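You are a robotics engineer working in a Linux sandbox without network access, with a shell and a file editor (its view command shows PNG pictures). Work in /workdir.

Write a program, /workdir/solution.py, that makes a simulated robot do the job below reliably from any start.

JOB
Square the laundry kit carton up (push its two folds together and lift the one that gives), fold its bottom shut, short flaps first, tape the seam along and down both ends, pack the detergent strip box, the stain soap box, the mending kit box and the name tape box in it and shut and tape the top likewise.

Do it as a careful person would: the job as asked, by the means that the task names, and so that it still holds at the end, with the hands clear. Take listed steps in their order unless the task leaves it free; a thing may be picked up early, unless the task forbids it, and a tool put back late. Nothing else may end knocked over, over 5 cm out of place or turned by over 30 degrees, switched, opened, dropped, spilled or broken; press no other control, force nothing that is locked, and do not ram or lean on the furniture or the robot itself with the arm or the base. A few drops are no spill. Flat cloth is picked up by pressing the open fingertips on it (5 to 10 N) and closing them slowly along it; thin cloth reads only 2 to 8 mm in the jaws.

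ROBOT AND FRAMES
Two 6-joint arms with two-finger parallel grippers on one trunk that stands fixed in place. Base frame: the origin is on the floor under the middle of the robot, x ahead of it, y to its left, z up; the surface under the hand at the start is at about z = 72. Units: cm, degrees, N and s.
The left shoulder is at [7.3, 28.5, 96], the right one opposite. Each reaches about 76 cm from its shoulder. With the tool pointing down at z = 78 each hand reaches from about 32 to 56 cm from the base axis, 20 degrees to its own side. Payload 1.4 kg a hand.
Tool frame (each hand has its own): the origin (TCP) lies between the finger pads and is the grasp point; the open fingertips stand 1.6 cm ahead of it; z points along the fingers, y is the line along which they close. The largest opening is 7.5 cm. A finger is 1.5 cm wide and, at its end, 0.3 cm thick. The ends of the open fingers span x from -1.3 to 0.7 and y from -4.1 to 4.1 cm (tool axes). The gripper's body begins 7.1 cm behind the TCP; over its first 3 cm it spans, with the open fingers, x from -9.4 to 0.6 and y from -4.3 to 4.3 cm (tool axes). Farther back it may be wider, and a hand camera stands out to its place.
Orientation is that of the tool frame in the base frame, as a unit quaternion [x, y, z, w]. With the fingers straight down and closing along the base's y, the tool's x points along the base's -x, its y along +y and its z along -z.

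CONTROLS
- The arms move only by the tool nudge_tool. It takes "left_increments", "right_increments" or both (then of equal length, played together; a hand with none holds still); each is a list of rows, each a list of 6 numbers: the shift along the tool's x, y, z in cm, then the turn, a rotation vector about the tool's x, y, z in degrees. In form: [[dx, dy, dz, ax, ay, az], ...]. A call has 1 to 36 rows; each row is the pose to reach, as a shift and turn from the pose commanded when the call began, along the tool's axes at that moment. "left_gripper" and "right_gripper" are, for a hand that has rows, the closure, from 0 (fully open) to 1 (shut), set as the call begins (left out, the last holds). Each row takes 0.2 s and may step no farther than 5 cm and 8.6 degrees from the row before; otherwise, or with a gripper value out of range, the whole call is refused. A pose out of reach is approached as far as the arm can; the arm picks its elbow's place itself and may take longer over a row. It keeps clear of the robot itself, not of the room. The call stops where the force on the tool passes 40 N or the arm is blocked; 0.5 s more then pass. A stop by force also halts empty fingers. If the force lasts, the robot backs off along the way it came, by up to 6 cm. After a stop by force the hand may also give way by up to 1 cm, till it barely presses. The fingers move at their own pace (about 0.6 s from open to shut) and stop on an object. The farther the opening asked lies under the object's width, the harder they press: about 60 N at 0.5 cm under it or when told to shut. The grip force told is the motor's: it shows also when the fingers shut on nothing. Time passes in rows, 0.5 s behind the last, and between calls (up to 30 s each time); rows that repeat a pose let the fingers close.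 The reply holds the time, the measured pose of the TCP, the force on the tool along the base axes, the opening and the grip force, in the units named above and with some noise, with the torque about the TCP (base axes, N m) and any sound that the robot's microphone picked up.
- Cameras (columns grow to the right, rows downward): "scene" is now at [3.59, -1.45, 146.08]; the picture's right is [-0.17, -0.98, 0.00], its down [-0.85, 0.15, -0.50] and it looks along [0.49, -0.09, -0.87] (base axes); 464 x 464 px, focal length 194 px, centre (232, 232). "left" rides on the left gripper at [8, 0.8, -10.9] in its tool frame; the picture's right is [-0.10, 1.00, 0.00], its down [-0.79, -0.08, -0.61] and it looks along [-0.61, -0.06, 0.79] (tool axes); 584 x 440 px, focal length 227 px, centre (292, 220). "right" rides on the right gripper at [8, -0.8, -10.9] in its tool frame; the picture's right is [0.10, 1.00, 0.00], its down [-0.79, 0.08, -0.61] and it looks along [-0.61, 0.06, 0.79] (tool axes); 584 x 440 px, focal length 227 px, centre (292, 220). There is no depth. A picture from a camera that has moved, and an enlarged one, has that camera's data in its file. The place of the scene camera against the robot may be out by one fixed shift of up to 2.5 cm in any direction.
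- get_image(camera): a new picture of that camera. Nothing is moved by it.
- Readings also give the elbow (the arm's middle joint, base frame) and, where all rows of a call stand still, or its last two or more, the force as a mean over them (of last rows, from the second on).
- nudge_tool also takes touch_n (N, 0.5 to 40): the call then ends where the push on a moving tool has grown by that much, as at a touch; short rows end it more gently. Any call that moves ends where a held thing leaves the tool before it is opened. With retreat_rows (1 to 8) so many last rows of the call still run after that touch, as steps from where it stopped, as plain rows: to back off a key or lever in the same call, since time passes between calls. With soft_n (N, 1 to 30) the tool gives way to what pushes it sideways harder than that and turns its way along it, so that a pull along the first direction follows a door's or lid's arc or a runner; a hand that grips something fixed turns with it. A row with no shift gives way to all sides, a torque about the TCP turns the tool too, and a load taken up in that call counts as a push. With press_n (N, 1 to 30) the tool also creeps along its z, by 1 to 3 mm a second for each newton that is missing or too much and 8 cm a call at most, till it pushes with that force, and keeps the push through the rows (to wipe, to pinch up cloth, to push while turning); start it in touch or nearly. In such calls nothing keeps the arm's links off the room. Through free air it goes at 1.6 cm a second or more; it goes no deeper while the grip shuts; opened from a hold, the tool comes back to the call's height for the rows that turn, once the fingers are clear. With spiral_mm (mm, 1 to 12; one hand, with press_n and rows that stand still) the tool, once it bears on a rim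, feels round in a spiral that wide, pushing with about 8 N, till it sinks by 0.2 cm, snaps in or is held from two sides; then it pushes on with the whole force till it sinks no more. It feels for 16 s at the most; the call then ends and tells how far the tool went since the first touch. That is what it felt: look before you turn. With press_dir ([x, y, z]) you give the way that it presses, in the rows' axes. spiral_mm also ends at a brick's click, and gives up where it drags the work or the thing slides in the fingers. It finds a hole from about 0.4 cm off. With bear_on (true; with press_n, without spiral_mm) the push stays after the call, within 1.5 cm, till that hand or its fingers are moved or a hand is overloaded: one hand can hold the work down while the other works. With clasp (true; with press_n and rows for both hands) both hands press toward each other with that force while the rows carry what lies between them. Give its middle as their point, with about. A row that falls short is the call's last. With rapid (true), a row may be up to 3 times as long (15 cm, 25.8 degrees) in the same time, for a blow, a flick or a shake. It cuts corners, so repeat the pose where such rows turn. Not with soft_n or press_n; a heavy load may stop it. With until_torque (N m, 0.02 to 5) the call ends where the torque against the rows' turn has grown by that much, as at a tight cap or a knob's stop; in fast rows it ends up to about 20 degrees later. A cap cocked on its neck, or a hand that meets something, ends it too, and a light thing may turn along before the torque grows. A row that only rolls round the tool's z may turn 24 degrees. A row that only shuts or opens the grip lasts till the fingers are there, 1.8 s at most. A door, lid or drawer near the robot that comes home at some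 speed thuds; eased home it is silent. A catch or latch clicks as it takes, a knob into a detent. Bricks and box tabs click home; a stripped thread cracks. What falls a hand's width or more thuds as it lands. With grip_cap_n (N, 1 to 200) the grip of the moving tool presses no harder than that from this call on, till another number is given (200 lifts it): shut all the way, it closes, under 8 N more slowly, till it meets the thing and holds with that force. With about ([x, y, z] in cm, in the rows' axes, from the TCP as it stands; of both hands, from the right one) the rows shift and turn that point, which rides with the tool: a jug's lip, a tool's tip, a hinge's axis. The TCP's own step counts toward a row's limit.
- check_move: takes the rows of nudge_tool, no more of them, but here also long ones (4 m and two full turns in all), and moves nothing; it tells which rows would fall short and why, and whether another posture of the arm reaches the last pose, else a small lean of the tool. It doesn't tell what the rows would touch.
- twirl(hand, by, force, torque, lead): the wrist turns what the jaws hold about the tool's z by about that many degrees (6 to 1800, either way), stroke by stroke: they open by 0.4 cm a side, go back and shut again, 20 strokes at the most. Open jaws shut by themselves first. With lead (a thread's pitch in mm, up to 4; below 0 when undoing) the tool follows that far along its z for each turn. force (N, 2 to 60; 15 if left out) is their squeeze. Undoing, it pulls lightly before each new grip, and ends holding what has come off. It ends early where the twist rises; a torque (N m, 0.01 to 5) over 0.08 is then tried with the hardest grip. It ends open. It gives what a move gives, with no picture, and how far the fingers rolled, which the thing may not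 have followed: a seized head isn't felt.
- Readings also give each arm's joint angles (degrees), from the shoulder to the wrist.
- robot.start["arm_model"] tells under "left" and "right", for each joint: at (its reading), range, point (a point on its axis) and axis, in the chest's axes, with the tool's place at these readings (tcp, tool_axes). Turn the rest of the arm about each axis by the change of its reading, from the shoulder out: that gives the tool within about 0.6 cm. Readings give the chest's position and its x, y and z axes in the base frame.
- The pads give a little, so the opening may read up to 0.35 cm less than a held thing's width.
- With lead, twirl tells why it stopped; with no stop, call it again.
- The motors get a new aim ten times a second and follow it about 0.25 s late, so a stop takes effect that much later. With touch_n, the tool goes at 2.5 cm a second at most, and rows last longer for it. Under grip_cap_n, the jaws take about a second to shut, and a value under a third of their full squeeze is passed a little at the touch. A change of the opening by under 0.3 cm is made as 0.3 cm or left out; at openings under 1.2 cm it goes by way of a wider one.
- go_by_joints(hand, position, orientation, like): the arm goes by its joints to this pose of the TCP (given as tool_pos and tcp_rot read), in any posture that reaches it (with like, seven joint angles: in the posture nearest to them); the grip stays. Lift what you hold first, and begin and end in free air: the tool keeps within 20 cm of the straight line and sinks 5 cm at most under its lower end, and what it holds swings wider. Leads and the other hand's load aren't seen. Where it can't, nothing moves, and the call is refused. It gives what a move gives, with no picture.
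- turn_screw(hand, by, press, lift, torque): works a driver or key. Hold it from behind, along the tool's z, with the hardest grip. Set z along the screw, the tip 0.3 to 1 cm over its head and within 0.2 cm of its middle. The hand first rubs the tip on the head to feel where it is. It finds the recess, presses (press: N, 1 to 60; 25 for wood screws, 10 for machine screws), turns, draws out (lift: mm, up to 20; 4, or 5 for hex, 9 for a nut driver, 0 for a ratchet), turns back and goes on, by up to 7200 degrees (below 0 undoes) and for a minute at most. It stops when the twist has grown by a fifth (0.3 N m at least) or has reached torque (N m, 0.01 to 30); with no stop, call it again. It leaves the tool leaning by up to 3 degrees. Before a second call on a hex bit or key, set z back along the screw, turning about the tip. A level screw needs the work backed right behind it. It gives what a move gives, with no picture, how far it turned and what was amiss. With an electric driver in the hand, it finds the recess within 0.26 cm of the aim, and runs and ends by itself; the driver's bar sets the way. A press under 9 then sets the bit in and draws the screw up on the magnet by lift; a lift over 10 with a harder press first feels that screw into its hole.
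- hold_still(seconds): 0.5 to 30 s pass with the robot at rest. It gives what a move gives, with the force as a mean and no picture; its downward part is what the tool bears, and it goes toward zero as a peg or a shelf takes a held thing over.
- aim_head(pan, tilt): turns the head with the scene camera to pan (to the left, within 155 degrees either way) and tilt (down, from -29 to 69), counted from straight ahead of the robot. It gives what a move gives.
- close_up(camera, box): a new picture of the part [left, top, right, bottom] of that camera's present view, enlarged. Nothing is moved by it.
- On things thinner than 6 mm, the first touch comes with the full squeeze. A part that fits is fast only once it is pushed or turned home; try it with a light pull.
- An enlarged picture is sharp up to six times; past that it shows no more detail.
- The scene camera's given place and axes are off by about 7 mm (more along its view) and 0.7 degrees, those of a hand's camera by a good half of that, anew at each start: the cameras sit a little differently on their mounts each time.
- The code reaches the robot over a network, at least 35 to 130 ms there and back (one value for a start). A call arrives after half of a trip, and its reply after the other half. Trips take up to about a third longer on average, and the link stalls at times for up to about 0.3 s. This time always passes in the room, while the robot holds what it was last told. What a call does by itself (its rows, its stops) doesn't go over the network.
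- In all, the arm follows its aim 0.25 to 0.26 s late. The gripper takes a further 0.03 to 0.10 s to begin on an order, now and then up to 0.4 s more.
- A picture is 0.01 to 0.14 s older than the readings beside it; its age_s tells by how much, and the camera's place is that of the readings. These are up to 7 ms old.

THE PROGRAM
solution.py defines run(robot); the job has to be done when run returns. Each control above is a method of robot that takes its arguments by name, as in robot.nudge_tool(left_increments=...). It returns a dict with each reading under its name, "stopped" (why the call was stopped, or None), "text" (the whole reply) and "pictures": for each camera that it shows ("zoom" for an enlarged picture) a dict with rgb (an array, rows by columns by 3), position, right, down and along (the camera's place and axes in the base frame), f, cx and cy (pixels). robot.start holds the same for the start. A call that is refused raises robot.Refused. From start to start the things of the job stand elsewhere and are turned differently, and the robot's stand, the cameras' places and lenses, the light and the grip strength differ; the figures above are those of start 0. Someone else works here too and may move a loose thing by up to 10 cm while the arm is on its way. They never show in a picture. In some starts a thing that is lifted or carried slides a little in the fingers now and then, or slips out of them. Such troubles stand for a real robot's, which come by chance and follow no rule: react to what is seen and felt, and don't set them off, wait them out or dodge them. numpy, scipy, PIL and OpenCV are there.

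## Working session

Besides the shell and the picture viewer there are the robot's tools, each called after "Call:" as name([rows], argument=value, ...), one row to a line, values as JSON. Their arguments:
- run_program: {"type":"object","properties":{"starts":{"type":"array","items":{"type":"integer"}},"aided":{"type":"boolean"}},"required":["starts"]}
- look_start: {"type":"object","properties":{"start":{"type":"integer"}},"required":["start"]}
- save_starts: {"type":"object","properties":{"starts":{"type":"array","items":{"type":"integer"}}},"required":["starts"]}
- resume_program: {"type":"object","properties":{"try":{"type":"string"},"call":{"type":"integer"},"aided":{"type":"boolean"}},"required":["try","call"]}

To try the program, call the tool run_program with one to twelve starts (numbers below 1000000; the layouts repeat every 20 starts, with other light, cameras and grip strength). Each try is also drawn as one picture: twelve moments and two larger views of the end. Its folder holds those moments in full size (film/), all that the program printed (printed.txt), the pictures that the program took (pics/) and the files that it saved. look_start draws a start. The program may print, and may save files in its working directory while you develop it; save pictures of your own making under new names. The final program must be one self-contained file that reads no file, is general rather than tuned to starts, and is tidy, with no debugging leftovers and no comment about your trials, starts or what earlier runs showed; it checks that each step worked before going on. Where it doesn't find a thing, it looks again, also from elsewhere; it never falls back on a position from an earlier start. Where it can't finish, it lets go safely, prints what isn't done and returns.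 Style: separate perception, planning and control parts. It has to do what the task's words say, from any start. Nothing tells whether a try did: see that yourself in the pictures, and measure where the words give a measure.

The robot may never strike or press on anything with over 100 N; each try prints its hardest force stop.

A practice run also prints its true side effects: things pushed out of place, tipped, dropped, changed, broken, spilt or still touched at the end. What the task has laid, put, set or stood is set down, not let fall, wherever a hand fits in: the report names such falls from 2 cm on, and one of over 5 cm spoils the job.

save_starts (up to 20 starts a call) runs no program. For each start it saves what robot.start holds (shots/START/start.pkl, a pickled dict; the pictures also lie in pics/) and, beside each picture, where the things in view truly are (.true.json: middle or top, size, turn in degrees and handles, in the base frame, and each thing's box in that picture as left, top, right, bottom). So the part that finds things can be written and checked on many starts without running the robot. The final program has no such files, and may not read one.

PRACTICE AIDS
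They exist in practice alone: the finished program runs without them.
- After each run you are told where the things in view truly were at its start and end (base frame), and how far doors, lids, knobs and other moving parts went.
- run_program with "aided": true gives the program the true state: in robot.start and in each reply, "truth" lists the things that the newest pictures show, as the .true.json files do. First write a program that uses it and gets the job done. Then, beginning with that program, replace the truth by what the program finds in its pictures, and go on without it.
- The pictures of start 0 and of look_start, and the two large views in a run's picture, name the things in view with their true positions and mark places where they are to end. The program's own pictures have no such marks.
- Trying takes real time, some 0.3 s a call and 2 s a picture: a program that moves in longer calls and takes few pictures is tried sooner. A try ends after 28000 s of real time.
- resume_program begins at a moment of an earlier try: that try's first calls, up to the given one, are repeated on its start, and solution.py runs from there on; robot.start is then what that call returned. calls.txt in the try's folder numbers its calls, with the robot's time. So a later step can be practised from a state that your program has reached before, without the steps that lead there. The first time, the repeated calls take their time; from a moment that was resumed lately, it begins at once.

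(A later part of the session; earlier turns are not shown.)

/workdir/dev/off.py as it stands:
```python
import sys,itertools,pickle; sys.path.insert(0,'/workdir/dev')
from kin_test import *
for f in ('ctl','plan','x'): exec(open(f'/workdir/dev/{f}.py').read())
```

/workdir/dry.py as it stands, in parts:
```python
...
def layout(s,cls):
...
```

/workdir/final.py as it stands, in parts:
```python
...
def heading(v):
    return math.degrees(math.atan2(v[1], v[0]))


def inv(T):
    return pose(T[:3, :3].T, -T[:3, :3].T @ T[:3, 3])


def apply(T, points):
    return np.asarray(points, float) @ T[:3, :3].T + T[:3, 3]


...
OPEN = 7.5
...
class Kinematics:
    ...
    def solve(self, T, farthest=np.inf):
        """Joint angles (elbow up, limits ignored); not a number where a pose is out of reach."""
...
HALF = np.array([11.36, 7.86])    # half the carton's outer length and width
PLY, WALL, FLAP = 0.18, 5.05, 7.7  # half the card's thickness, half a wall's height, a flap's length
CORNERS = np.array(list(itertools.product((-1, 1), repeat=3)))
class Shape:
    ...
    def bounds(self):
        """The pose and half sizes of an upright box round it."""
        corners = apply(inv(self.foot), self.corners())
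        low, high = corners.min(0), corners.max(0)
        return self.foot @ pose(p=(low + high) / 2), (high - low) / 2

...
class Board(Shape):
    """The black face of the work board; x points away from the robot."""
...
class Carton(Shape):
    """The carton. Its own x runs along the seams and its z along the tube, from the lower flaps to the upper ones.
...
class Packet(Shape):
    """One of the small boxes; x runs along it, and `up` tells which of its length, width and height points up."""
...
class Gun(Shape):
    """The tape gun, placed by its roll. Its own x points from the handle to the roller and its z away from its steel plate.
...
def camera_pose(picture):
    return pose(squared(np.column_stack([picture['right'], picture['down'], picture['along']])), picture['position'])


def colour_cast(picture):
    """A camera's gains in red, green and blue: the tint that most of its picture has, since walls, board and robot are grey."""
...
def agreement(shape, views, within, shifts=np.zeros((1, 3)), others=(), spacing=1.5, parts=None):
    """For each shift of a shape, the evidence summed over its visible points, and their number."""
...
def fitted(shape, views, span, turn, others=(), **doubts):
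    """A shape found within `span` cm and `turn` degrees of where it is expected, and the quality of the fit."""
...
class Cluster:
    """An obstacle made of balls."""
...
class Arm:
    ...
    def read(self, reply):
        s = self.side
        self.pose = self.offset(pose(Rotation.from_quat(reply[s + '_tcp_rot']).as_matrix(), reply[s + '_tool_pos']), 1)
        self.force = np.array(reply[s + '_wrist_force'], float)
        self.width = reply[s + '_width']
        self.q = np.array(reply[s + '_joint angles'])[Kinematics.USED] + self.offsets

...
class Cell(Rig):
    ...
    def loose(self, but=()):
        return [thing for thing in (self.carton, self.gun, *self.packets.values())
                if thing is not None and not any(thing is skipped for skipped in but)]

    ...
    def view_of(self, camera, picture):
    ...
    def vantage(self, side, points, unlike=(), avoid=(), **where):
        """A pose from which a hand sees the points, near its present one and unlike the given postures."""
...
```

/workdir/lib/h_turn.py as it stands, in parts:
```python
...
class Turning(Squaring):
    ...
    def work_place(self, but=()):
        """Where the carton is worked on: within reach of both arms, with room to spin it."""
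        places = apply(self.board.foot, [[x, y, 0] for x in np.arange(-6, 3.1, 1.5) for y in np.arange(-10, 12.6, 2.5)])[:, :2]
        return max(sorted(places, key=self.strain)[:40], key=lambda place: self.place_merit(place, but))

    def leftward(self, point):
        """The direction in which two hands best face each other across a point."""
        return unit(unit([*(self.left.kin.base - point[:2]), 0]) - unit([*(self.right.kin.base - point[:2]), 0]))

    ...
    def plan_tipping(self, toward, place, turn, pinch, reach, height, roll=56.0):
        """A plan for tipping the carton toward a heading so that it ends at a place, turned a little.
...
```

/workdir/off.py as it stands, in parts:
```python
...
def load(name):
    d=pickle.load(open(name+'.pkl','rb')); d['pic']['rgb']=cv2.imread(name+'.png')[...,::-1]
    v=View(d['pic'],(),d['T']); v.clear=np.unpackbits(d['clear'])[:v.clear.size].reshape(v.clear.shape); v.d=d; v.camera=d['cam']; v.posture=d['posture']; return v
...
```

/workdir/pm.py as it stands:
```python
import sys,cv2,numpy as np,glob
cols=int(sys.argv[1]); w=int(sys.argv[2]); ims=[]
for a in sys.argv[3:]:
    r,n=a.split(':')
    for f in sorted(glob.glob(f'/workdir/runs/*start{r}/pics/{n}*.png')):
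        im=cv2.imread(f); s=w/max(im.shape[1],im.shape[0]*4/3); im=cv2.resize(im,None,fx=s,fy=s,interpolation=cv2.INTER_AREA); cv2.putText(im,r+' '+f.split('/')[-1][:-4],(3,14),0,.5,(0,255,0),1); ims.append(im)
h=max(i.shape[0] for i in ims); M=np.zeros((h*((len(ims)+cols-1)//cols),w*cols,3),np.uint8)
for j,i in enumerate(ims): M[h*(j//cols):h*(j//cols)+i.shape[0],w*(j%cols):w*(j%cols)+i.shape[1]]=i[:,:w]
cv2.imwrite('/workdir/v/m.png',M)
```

```bash
cd /workdir && grep -n "^def fitted" -A22 lib/c_see.py; sed -n 1,20p lib/f_cell.py; sed -n 28,75p lib/e_ctl.py; cat runs/150_start1009/pics/000_scene.json | head -c 400; echo;  cat runs/150_start1009/pics/503_zoom.json | head -c 400; grep -n "def calibrate" -A30 lib/f_cell.py | head -64
```

```text
346:def fitted(shape, views, span, turn, others=(), **doubts):
347-    """A shape found within `span` cm and `turn` degrees of where it is expected, and the quality of the fit."""
348-    step = min(1.6, 1.6 * shape.SPACING)
349-    shape = search(shape, views, span, turn, step, others=others)[0]
350-    shape = search(shape, views, step, min(turn, 8), step / 3, others=others)[0]
351-    given = [view.T for view in views]
352-    (shape,), _, errors = refine([shape], [dict(x=1, y=1, yaw=4, **doubts)], views, (6, 5, 4, 3, 2), others)
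353-    for view, error in zip(views, errors):
354-        view.T = corrected(view.T, error)
355-    rating = quality(shape, views, others=others)
356-    for view, T in zip(views, given):
357-        view.T = T
358-    return shape, rating


# ======================================================================================
# The work cell: where things are, looking at them and moving among them
# ======================================================================================

class Cell(Rig):
    """The robot together with what it knows of its surroundings."""

    def __init__(self, robot):
        super().__init__(robot)
        self.board, self.carton, self.gun, self.packets = None, None, None, {}
        self.margin, self.upsets = 4.0, 0
        self.scene_error = np.zeros(6)
        self.casts = {camera: colour_cast(picture) for camera, picture in robot.start['pictures'].items()}
        self.lenses = {'scene': View(robot.start['pictures']['scene'])}
        for side, arm in self.arms.items():
            far_off = shifted(arm.pose, 200 * Z)
            own = limbs(arm.balls() + [0, 0, 200, 0])[:3]
            self.lenses[side] = View(robot.start['pictures'][side], own, far_off @ arm.mount)
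    """One arm's state. Its poses are the true ones: `offsets` is what its joints stand off their readings."""

    def __init__(self, side, start):
        self.side, self.way = side, 1 if side == 'left' else -1
        self.kin = Kinematics(start['arm_model'][side], np.array(start['chest position']))
        self.offsets, self.busy, self.astray = np.zeros(6), False, False
        self.held, self.hold, self.load = None, None, None  # the thing as it lay, the hand's pose on it, balls that fill it
        self.read(start)
        self.aim = self.pose.copy()
        self.mount = inv(self.pose) @ camera_pose(start['pictures'][side])

    def offset(self, T, sign):
        q = self.kin.solve(T)
        moved = self.kin.forward(np.nan_to_num(q) + sign * self.offsets)
        return np.where(np.isnan(q).any(-1)[..., None, None], T, moved)

    def calibrate(self, offsets, mount):
        aim, now = self.offset(np.array([self.aim, self.pose]), -1)
        self.kin.range = self.kin.range + offsets[:, None]
        self.offsets, self.q, self.mount = self.offsets + offsets, self.q + offsets, self.mount @ mount
        self.aim, self.pose = self.offset(np.array([aim, now]), 1)

    def read(self, reply):
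        s = self.side
        self.pose = self.offset(pose(Rotation.from_quat(reply[s + '_tcp_rot']).as_matrix(), reply[s + '_tool_pos']), 1)
        self.force = np.array(reply[s + '_wrist_force'], float)
        self.width = reply[s + '_width']
        self.q = np.array(reply[s + '_joint angles'])[Kinematics.USED] + self.offsets

    @property
    def tip(self):
        return apply(self.pose, TIP)

    def balls(self):
        return self.kin.balls(self.q, self.width, self.load)


class Rig:
    """The robot, commanded by absolute poses."""

    def __init__(self, robot):
        self.robot = robot
        self.left, self.right = Arm('left', robot.start), Arm('right', robot.start)
        self.arms = {'left': self.left, 'right': self.right}
        self.reply = robot.start
        self.heard = []

    def other(self, side):
{"position": [-22.75, -41.88, 144.13], "right": [0.3484, -0.9374, 0.0], "down": [-0.6231, -0.2316, -0.7471], "along": [0.7003, 0.2603, -0.6647], "f": 404.5, "cx": 232.0, "cy": 232.0, "age_s": 0.084}
{"position": [-22.75, -41.88, 144.13], "right": [0.3484, -0.9374, 0.0], "down": [-0.6231, -0.2316, -0.7471], "along": [0.7003, 0.2603, -0.6647], "f": 808.9, "cx": 260.0, "cy": 194.0, "age_s": 0.125}290:    def calibrate(self, board, carton, views):
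291-        """Fit the joints' offsets, the cameras' mounts, the board and the carton to many views at once."""
292-        place = dict(x=5, y=5, yaw=8)
293-        spreads = np.tile([1.2, 1.5, 1.5, 3, 2, 2, 0.25, 0.25, 0.25, 0.3, 0.3, 0.3], 2)
294-        for _ in range(2):
295-            carton = search(carton, views, 12, 20, 2, 2)[0]
296-        board = search(board, views, (6, 8), 10, 1.5, 2, [carton])[0]
297-        for slack, reaches in ((4, (24, 20, 16, 12, 9, 6, 4)), (1, (12, 8, 6, 4, 3)), (1, (5, 3, 2, 2))):
298-            if slack == 1:
299-                aside = apply(inv(board.foot), carton.foot[:3, 3])[1]
300-                centred = dict(zip('xy', apply(board.foot, [0, aside, 0])))
301-                board = search(board.changed(**centred), views, (0, 5), 0, 0.5, 0.5, [carton])[0]
302-            for view in views:
303-                points, axes, _ = self.arms[view.camera].kin.chain(view.posture)
304-                view.coupling = np.zeros((6, 24))
305-                own = view.coupling[:, :12] if view.camera == 'left' else view.coupling[:, 12:]
306-                own[:3, :6], own[3:, :6] = np.radians(np.cross(axes, view.T[:3, 3] - points)).T, axes.T
307-                own[:3, 6:9] = own[3:, 9:] = view.T[:3, :3]
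308-                view.doubt = np.array([0.1, 0.1, 0.1, 0.25, 0.25, 0.25]) * slack
309-            (board, carton), common, _ = refine([board, carton], [place, place], views, reaches, common=spreads)
310-            for arm, own in zip((self.left, self.right), common.reshape(2, 12)):
311-                arm.calibrate(own[:6], pose(spun(own[9:]), own[6:9]))
312-                for view in views:
313-                    if view.camera == arm.side:
314-                        view.posture = view.posture + own[:6]
315-                        view.T = arm.kin.forward(view.posture) @ arm.mount
316-            spreads = spreads * 0.4
317-        for view in views:
318-            view.doubt = View.DOUBT
319-        return board, carton
320-
321:    def calibrate_scene(self):
322-        """Find how far the scene camera is off, from where it sees the board and the flat carton."""
323-        view = self.overview(self.carton.corners(), 25)
324-        seen = search(search(self.carton, [view], 6, 4, 1.2, 1.5)[0], [view], 1.2, 2, 0.4, 0.8)[0]
325-        guess = np.append(self.carton.foot[:3, 3] - seen.foot[:3, 3], [0, 0, 0])
326-        view.doubt = np.array([1.5, 1.5, 1.5, 0.7, 0.7, 0.7])
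327-        self.scene_error = refine([self.board, self.carton], [{}, {}], [view], (10, 8, 6, 4, 3, 2), errors=guess)[2][0]
```

```bash
cd /workdir && cat > t7.py <<'E'
exec(open('dry.py').read())
import time
g=layout(9,Job); g.board=Board(30.5,-28.2,-45)
g.gun=Gun(23.7,-48.3,43); g.packets={n:Packet(x,y,a,n) for n,(x,y,a) in zip(Packet.KINDS,((61.3,-19.3,-7),(55.7,2.4,-75),(61.4,-9.1,30),(46.2,6.3,-137)))}
up=dict.fromkeys(Carton.UPPER,90); lo=dict.fromkeys(Carton.LOWER,90)
def pic(n,cam):
    j=json.load(open(f'runs/150_start1009/pics/{n:03d}_{cam}.json')); j['rgb']=cv2.imread(f'runs/150_start1009/pics/{n:03d}_{cam}.png')[...,::-1]; return j
g.casts={c:colour_cast(pic(0,c)) for c in ('scene','left','right')}; print(g.casts)
def views(n):
    ps={'scene':pic(n,'zoom'),'left':pic(n+1,'left'),'right':pic(n+2,'right')}
    for s,a in g.arms.items():
        a.pose=camera_pose(ps[s])@inv(a.mount); a.q=a.kin.solve(a.pose); a.width=OPEN
    return [g.view_of(c,p) for c,p in ps.items()]
V=views(495)+views(499)+views(503)
true=Carton(34.6,-16.7,255,'lying',**up); g.carton=true; others=g.loose([true])
for v in V:
    f,r=fitted(true,[v],4,10,others); t,c=agreement(f,[v],.25,others=others,spacing=1.0); print(v.camera,round(r,2),c,np.round(list(f.values.values())[:3],1))
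for k in (3,6,9):
  for c in (Carton(35,-16,240,'lying',**up),Carton(35,-16,240,'upright',**lo)):
    f,r=fitted(c,V[:k],9,20,others); print(k,c.stance,round(r,2),np.round(list(f.values.values())[:3],1))
T,half=true.bounds(); points,eye=apply(T,CORNERS*(half+[2,2,0])),np.array([-22.75,-41.88,144.13])
sight=Cluster(np.array([[*(T[:3,3]*(1-s)+eye*s),9*(1-s)] for s in np.linspace(0.15,0.8,8)]))
print(g.vantage('right',points,[],[sight],near=30,far=52,steep=45))
E
timeout 250 python3 t7.py 2>&1 | cut -c1-250
```

```text
{'scene': array([1.03, 0.99, 0.97], dtype=float32), 'left': array([1.02, 1.  , 0.98], dtype=float32), 'right': array([0.99, 1.01, 1.01], dtype=float32)}
scene 0.65 [63.] [ 34.9 -16.3 250.8]
left 0.79 [203.] [ 34.4 -17.4 257.4]
right 0.88 [228.] [ 35.4 -15.1 252.9]
scene 0.67 [61.] [ 35.  -16.3 251.4]
left 0.61 [243.] [ 35.3 -17.4 253.8]
right 0.86 [228.] [ 35.3 -15.1 253. ]
scene 0.67 [62.] [ 35.  -16.3 251.3]
left 0.67 [270.] [ 35.2 -17.1 257. ]
right 0.88 [228.] [ 35.3 -15.1 253. ]
3 lying 0.67 [ 34.6 -16.8 256.8]
3 upright 0.49 [ 38.  -15.2 256.1]
6 lying 0.63 [ 34.7 -16.8 256.6]
6 upright 0.51 [ 36.8 -18.  253.9]
9 lying 0.63 [ 34.8 -16.8 256.5]
9 upright 0.51 [ 36.9 -18.  253.7]
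None
```

```bash
cd /workdir && cat > pz.py <<'E'
import sys,cv2,numpy as np,glob
r,a,b,cols,w=sys.argv[1],*map(int,sys.argv[2:6]); kind=sys.argv[6] if len(sys.argv)>6 else 'zoom'
fs=[f for f in sorted(glob.glob(f'/workdir/runs/*start{r}/pics/*_{kind}.png'),key=lambda f:int(f.split('/')[-1].split('_')[0])) if a<=int(f.split('/')[-1].split('_')[0])<=b]
M=np.zeros((w*((len(fs)+cols-1)//cols),w*cols,3),np.uint8)
for j,f in enumerate(fs):
    im=cv2.resize(cv2.imread(f),(w,w),interpolation=cv2.INTER_AREA); cv2.putText(im,f.split('/')[-1].split('_')[0],(3,14),0,.5,(0,255,0),1); M[w*(j//cols):w*(j//cols+1),w*(j%cols):w*(j%cols+1)]=im
cv2.imwrite('/workdir/v/m.png',M); print(len(fs))
E
python3 pz.py 1004 370 640 8 170; cp v/m.png v/m1.png; python3 pz.py 1005 370 620 8 170
```

```text
27
28
```

View /workdir/v/m1.png

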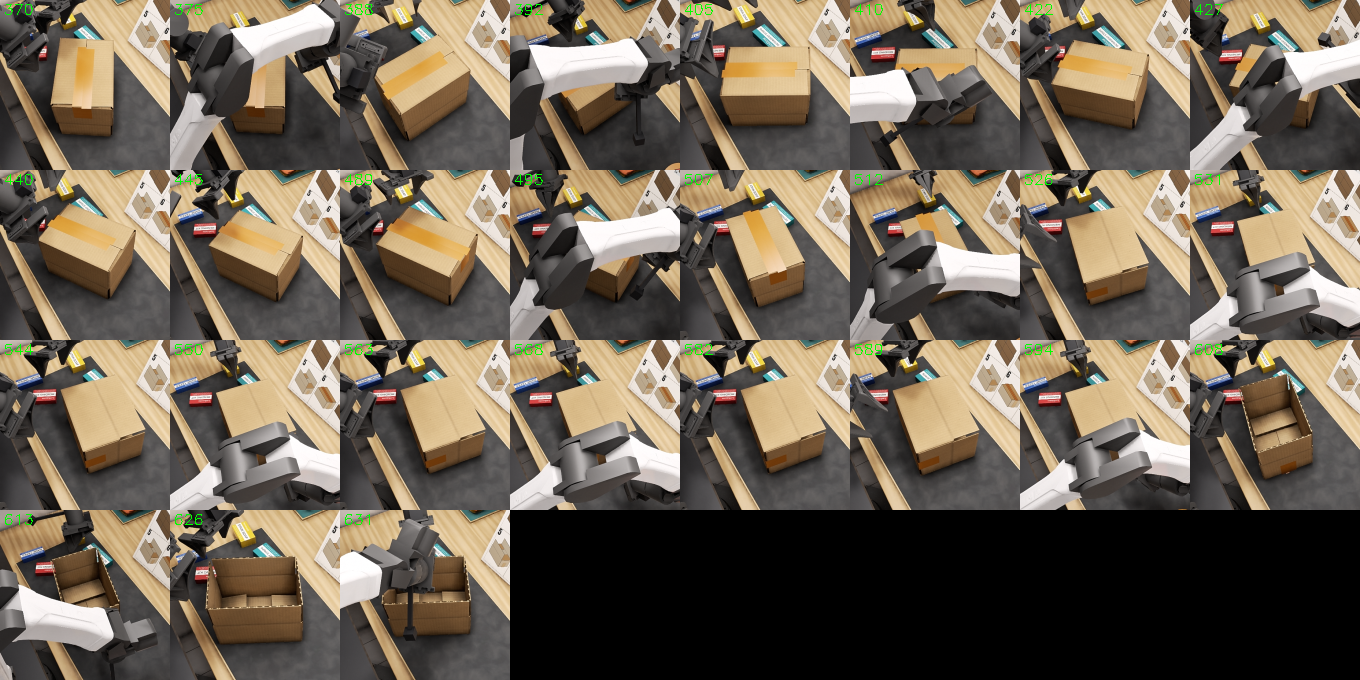

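View /workdir/v/m.png

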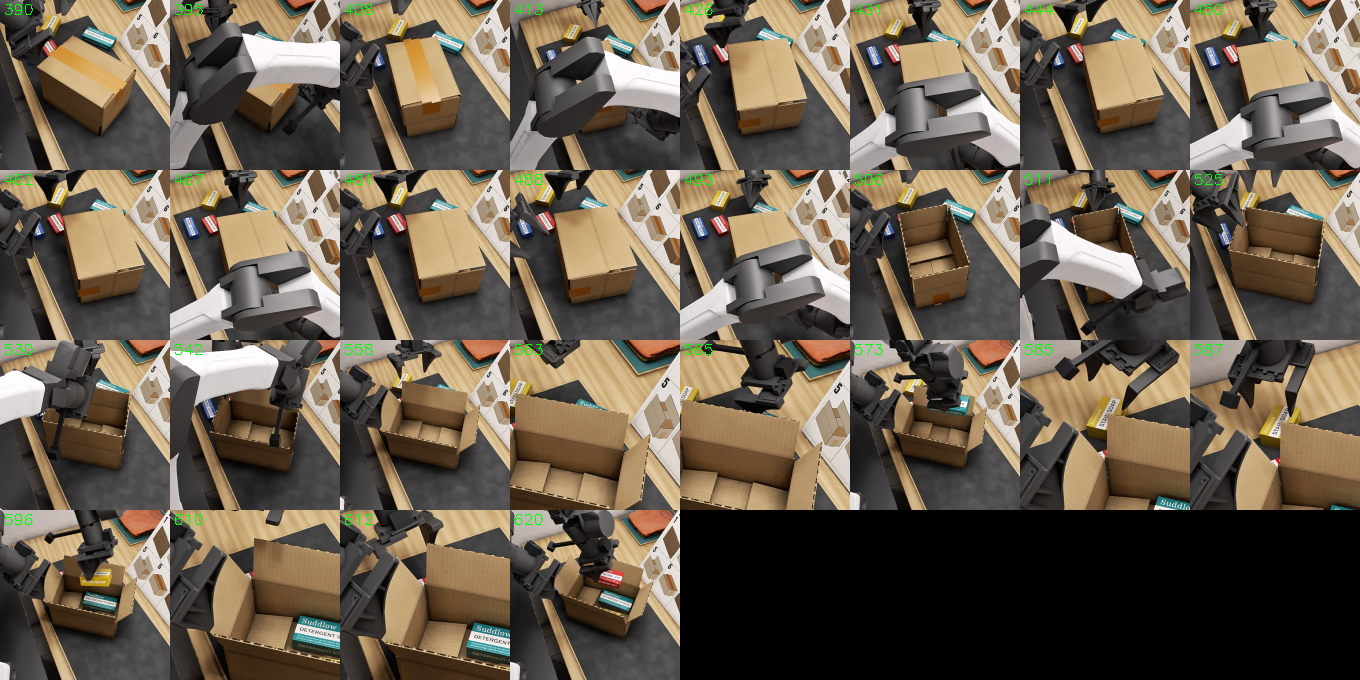

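```bash
cd /workdir && cat > ct.py <<'E'
import sys,glob
r,a,b=sys.argv[1],int(sys.argv[2]),int(sys.argv[3])
L=[l.split() for l in open(glob.glob(f'/workdir/runs/*start{r}/calls.txt')[0]) if l[0].isdigit()]
out=''
for p,l in zip(L,L[1:]):
    n=int(l[0])
    if a<=n<=b:
        k=l[3]; d=float(l[1])-float(p[1])
        out+= f'\n{n} Z ' if k=='close_up' else 'i ' if k=='get_image' else f'{d:.1f}{"J" if k!="nudge_tool" else ""} '
print(out)
E
python3 ct.py 1004 450 560; python3 ct.py 1005 365 465;  python3 ct.py 1009 400 457; sed -n 76,175p lib/e_ctl.py; grep -h "tip {" -A3 runs/14[57]*/log.txt | cut -c1-150 | head -50
```

```text
3.8 1.5 1.2 2.3 4.9 1.8 
456 Z i i 5.8 3.7 
461 Z i i 1.4 1.0 1.8 1.5 6.6 1.8 1.2 6.8 7.7 1.6 
474 Z i i 8.8 3.7 
479 Z i i 1.8 1.0 2.1 1.4 5.6 1.8 1.3 7.5 5.5 1.7 
492 Z i i 7.8 3.8 
497 Z i i 1.8 1.0 2.1 1.6 5.6 1.9 1.2 7.3 5.8 1.6 
510 Z i i 8.1 3.8 
515 Z i i 1.9 1.0 2.1 1.6 5.7 2.0 1.2 7.4 5.9 1.6 
528 Z i i 1.9 1.0J 0.9J 3.2 
535 Z i i 8.1 3.7 
540 Z i i 2.1 1.1 2.1 1.6 5.6 1.8 1.3 7.3 5.3 1.7 
553 Z i i 11.0 2.7 
558 Z i i 
3.6 
366 Z i i 1.5 1.0 1.9 6.6 1.5 1.3 4.7 6.1 1.7 
378 Z i i 5.4 5.7 
383 Z i i 1.6 1.3 2.1 1.4 5.7 1.8 1.3 6.1 5.6 1.8 
396 Z i i 7.6 3.4 
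401 Z i i 1.5 1.1 2.0 5.7 1.6 1.3 6.9 5.5 1.9 
413 Z i i 7.3 3.0 
418 Z i i 1.5 1.0 2.1 1.5 5.7 1.8 1.5 6.9 5.5 2.0 
431 Z i i 2.0 1.0J 0.9J 3.4 
438 Z i i 8.6 4.1 
443 Z i i 1.6 1.0 1.9 5.6 1.5 1.4 6.0 5.8 1.9 
455 Z i i 9.8 3.2 
460 Z i i 1.5 1.1 1.6 
i 1.4 1.0 2.0 3.2 1.4 1.2 3.4 1.6 
409 Z i i 6.0 
413 Z i i 1.4 1.0 2.0 6.6 1.6 1.2 4.8 1.2 1.6 
425 Z i i 4.0 
429 Z i i 7.6 2.8 
434 Z i i 1.9 1.0 2.0 1.6 3.8 1.6 1.2 2.9 1.6 
446 Z i i 5.9 
450 Z i i 3.3 
454 Z i i 2.7 
        return self.right if side == 'left' else self.left

    def call(self, name, **arguments):
        try:
            reply = getattr(self.robot, name)(**arguments)
        except self.robot.Refused as refusal:
            raise Refusal(f'a call was refused ({refusal})') from None
        if 'left_tool_pos' in reply:
            self.reply = reply
            for arm in self.arms.values():
                arm.read(reply)
        if reply.get('heard'):
            self.heard.append(str(reply['heard']))
        return reply

    def jump(self, side, aim):
        """Send an arm in free air to a near pose by its joints; False if that is refused."""
        arm = self.arms[side]
        told = arm.offset(aim, -1)
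        try:
            self.call('go_by_joints', hand=side, position=told[:3, 3].tolist(),
                      orientation=Rotation.from_matrix(told[:3, :3]).as_quat().tolist(), like=self.reply[side + '_joint angles'])
        except Refusal:
            return False
        arm.aim, arm.astray = aim, False
        return True

    def settle(self, side):
        """After a stop, tell an arm in free air its aim afresh, so that the steps that follow count from a known pose."""
        arm = self.arms[side]
        if arm.astray or (arm.load is None and gap(arm.aim, arm.pose)[0] > 2.2):
            if not self.jump(side, arm.kin.reachable(shifted(arm.pose, 0.5 * Z))):
                arm.aim = arm.pose.copy()

    def wait(self, seconds):
        self.call('hold_still', seconds=seconds)

    def move(self, left=None, right=None, speed=15.0, spin=35.0, grip=None, hold=0, **options):
        """Run the hands through their waypoints together; returns why it stopped early, or None."""
        paths = {side: [self.arms[side].aim, *self.arms[side].kin.reachable(np.reshape(way, (-1, 4, 4)))]
                 for side, way in (('left', left), ('right', right)) if way is not None}
        legs = max(len(path) for path in paths.values())
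        paths = {side: path + [path[-1]] * (legs - len(path)) for side, path in paths.items()}
        rows = {side: [] for side in paths}
        for i in range(1, legs):
            gaps = [gap(path[i - 1], path[i]) for path in paths.values()]
            n = max(1, math.ceil(max(max(d / min(0.2 * speed, 4.5), a / min(0.2 * spin, 8.0)) for d, a in gaps) - 1e-6))
            for side, path in paths.items():
                rows[side] += [between(path[i - 1], path[i], (k + 1) / n) for k in range(n)]
        rows = {side: way + [way[-1]] * hold for side, way in rows.items()}
        total = len(next(iter(rows.values())))
        size = math.ceil(total / math.ceil(total / 36))
        for first in range(0, total, size):
            why = self.play({side: way[first:first + size] for side, way in rows.items()}, grip or {}, options)
            if why:
                return why
        return None

    def reach(self, **arguments):
        """A move that has to get through."""
        if self.move(**arguments):
            raise Upset('an arm was held up')

    def play(self, rows, grip, options):
        arguments = dict(options)
        for side, way in rows.items():
            told = self.arms[side].offset(np.array([self.arms[side].aim] + way), -1)
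            for i in range(1, len(told)):
                excess = max(np.divide(gap(told[i - 1], told[i]), (4.9, 8.5)))
                if excess > 1:
                    told[i] = between(told[i - 1], told[i], 1 / excess)
                    way[i - 1] = self.arms[side].offset(told[i], 1)
            steps = inv(told[0]) @ told[1:]
            arguments[side + '_increments'] = np.hstack([steps[:, :3, 3], rotvec(steps[:, :3, :3])]).round(3).tolist()
            if side in grip:
                arguments[side + '_gripper'] = float(np.clip(1 - grip[side] / OPEN, 0, 1))
        reply = self.call('nudge_tool', **arguments)
        short = [key for key in reply if 'out of reach' in key]
        if short:
            self.wait(0.6)
        for side, way in rows.items():
            arm = self.arms[side]
            if any(side in key for key in short):
                arm.aim, arm.astray = arm.pose.copy(), True
            elif reply['stopped']:
                arm.aim, arm.astray = self.aim_after_stop(arm, [arm.aim] + way, reply['stopped']), True
            else:
                arm.aim = way[-1]
        for arm in self.arms.values():
            gone = f'({arm.side} hand): the held thing left' in str(reply['stopped'])
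            if arm.load is not None and (gone or arm.width < 1.0):
                arm.load = None
                raise Slip(f'the {arm.held.name} has slipped out of the fingers')
        return reply['stopped'] or (str(reply[short[0]]) if short else None)

    @staticmethod
    def aim_after_stop(arm, rows, why):
        """After a touch the command lies on the rows, as far along as the tool got; else it lies at the tool."""
        if "on the row's line" not in why:
            return arm.pose.copy()
  tip {-544: np.float64(1.6), -364: np.float64(1.2)}
  pinch 9.0 9.8 23.1
  tip {-552: np.float64(2.4)}
  pinch 9.0 7.6 23.1
#391 819s <lambd 33,-11,78/79 | 34,-10/80 90,0,0,0,0 
  fill left 33 -4 -22
--
  tip {-545: np.float64(2.1), -365: np.float64(1.9)}
  confirm carton 0.72 0.8 [0.9 0. ] 3
  pinch 9.0 9.3 22.6
  tip {-548: np.float64(2.7)}
  pinch 9.0 9.8 22.6
#416 882s <lambd 36,-8,78/80 | 37,-8/80 90,0,0,0,0 
  fill left 36 -2 -22
--
  tip {-549: np.float64(2.1), -369: np.float64(1.3)}
  pinch 9.0 10.9 22.7
  tip {-550: np.float64(2.1)}
  pinch 9.0 9.8 22.3
#407 907s <lambd 37,-9,78/83 | 38,-10/82 90,0,0,0,0 
  fill left 36 -7 -22
--
  tip {-542: np.float64(1.5), -362: np.float64(1.3)}
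  pinch 9.0 10.0 23.0
  tip {-551: np.float64(2.3)}
  pinch 9.0 10.5 22.8
#393 829s <lambd 33,-11,78/81 | 34,-10/81 90,0,0,0,0 
  fill left 33 -4 -22
--
  tip {-547: np.float64(1.3), -367: np.float64(1.9)}
  pinch 9.0 6.7 23.3
  pinch 12.3 9.4 23.2
  fit carton 0.52 3 
--
  tip {-344: np.float64(3.2)}
  confirm carton 0.56 0.73 [ 0.5 10.3] 3
  pinch 9.0 7.0 23.5
  pinch 12.0 10.0 23.3
--
  tip {-383: np.float64(4.0)}
  confirm carton 0.7 0.49 [ 3.6 29. ] 3
  pinch 9.0 5.1 22.1
  pinch 13.9 10.6 21.7
```

```bash
cd /workdir && cat > t8.py <<'E'
exec(open('dry.py').read())
up=dict.fromkeys(Carton.UPPER,90)
for L in (4,5,1,2,3,6,7,8):
    g=layout(L,Job); place=g.work_place(); g.packets={k:v for k,v in g.packets.items()}
    y0=heading(g.leftward(place)); out=[]
    for dx in (2.5,):
      g.carton=Carton(place[0]+dx,place[1],y0+180,'lying',**up)
      for u in (0,1,2):
        g.upsets=u
        turn=0
        left,pinches,choices=g.plan_tipping(g.carton['yaw']-90,place,turn,(-3.3,8),WALL+PLY,HALF[1])
        out.append((round(left,1),[tuple(int(v) for v in c[:3]) for c in choices]))
    print(L,place.round(),round(y0),out)
E
timeout 250 python3 t8.py 2>&1 | grep -v pair | sed 's/np.float64//g' | cut -c1-250; grep -n "^def bulge" -A12 lib/*.py | cut -c1-190; python3 pm.py 4 340 1004:532 1004:533 1004:551 1004:552 1004:569 1004:570 1004:595 1004:596 1005:432 1005:433 1005:494 1005:495
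```

```text
4 [ 36. -10.] 81 [((1.8), [(-90, 55, 20), (-60, 55, 0)]), ((1.7), [(30, 65, 20), (-60, 45, 0)]), ((1.8), [(-90, 55, 20), (-60, 55, 0)])]
5 [36. -9.] 81 [((1.9), [(30, 55, 20), (-60, 55, 0)]), ((1.7), [(60, 55, 20), (-60, 45, 0)]), ((1.9), [(60, 55, 20), (-60, 55, 0)])]
1 [34. -9.] 82 [((2.6), [(0, 45, 40), (-90, 45, 0)]), ((2.6), [(0, 45, 40), (-90, 45, 0)]), ((1.9), [(0, 45, 40), (60, 55, 0)])]
2 [37. -8.] 82 [((2.7), [(30, 45, 40), (0, 35, -20)]), ((2.7), [(30, 45, 40), (0, 35, -20)]), ((2.6), [(30, 45, 40), (-60, 35, -20)])]
3 [36. -8.] 82 [((2.2), [(0, 45, 20), (0, 35, -20)]), ((2.2), [(30, 45, 20), (0, 35, -20)]), ((1.8), [(0, 45, 20), (-60, 55, 0)])]
6 [ 34. -15.] 75 [((2.2), [(30, 45, 40), (-90, 45, 0)]), ((2.2), [(30, 45, 40), (-90, 45, 0)]), ((2.2), [(30, 45, 40), (-90, 45, 0)])]
7 [37. -9.] 81 [((2.5), [(30, 45, 40), (0, 35, -20)]), ((2.5), [(30, 45, 40), (0, 35, -20)]), ((2.3), [(30, 45, 40), (-60, 35, -20)])]
8 [ 38. -11.] 79 [((2.5), [(30, 45, 40), (0, 35, -20)]), ((2.5), [(30, 45, 40), (0, 35, -20)]), ((2.5), [(30, 45, 40), (-60, 35, -20)])]
lib/a_geo.py:140:def bulge(R, toward, height):
lib/a_geo.py-141-    """How far the shut fingers stand out beyond their tip, toward a wall that rises `height` above the tip."""
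lib/a_geo.py-142-    points = (SHUT - TIP) @ R.T
lib/a_geo.py-143-    return float((points[points[:, 2] <= max(height, 1.0)] @ toward).max())
lib/a_geo.py-144-
lib/a_geo.py-145-
lib/a_geo.py-146-def tip_at(R, p, tip=TIP):
lib/a_geo.py-147-    return pose(R, np.asarray(p, float) - R @ tip)
lib/a_geo.py-148-
lib/a_geo.py-149-
lib/a_geo.py-150-class Kinematics:
lib/a_geo.py-151-    """One arm in the base frame: yaw, three pitches, wrist yaw and roll. Takes arrays of postures and poses."""
lib/a_geo.py-152-    USED = [0, 1, 3, 4, 5, 6]
```

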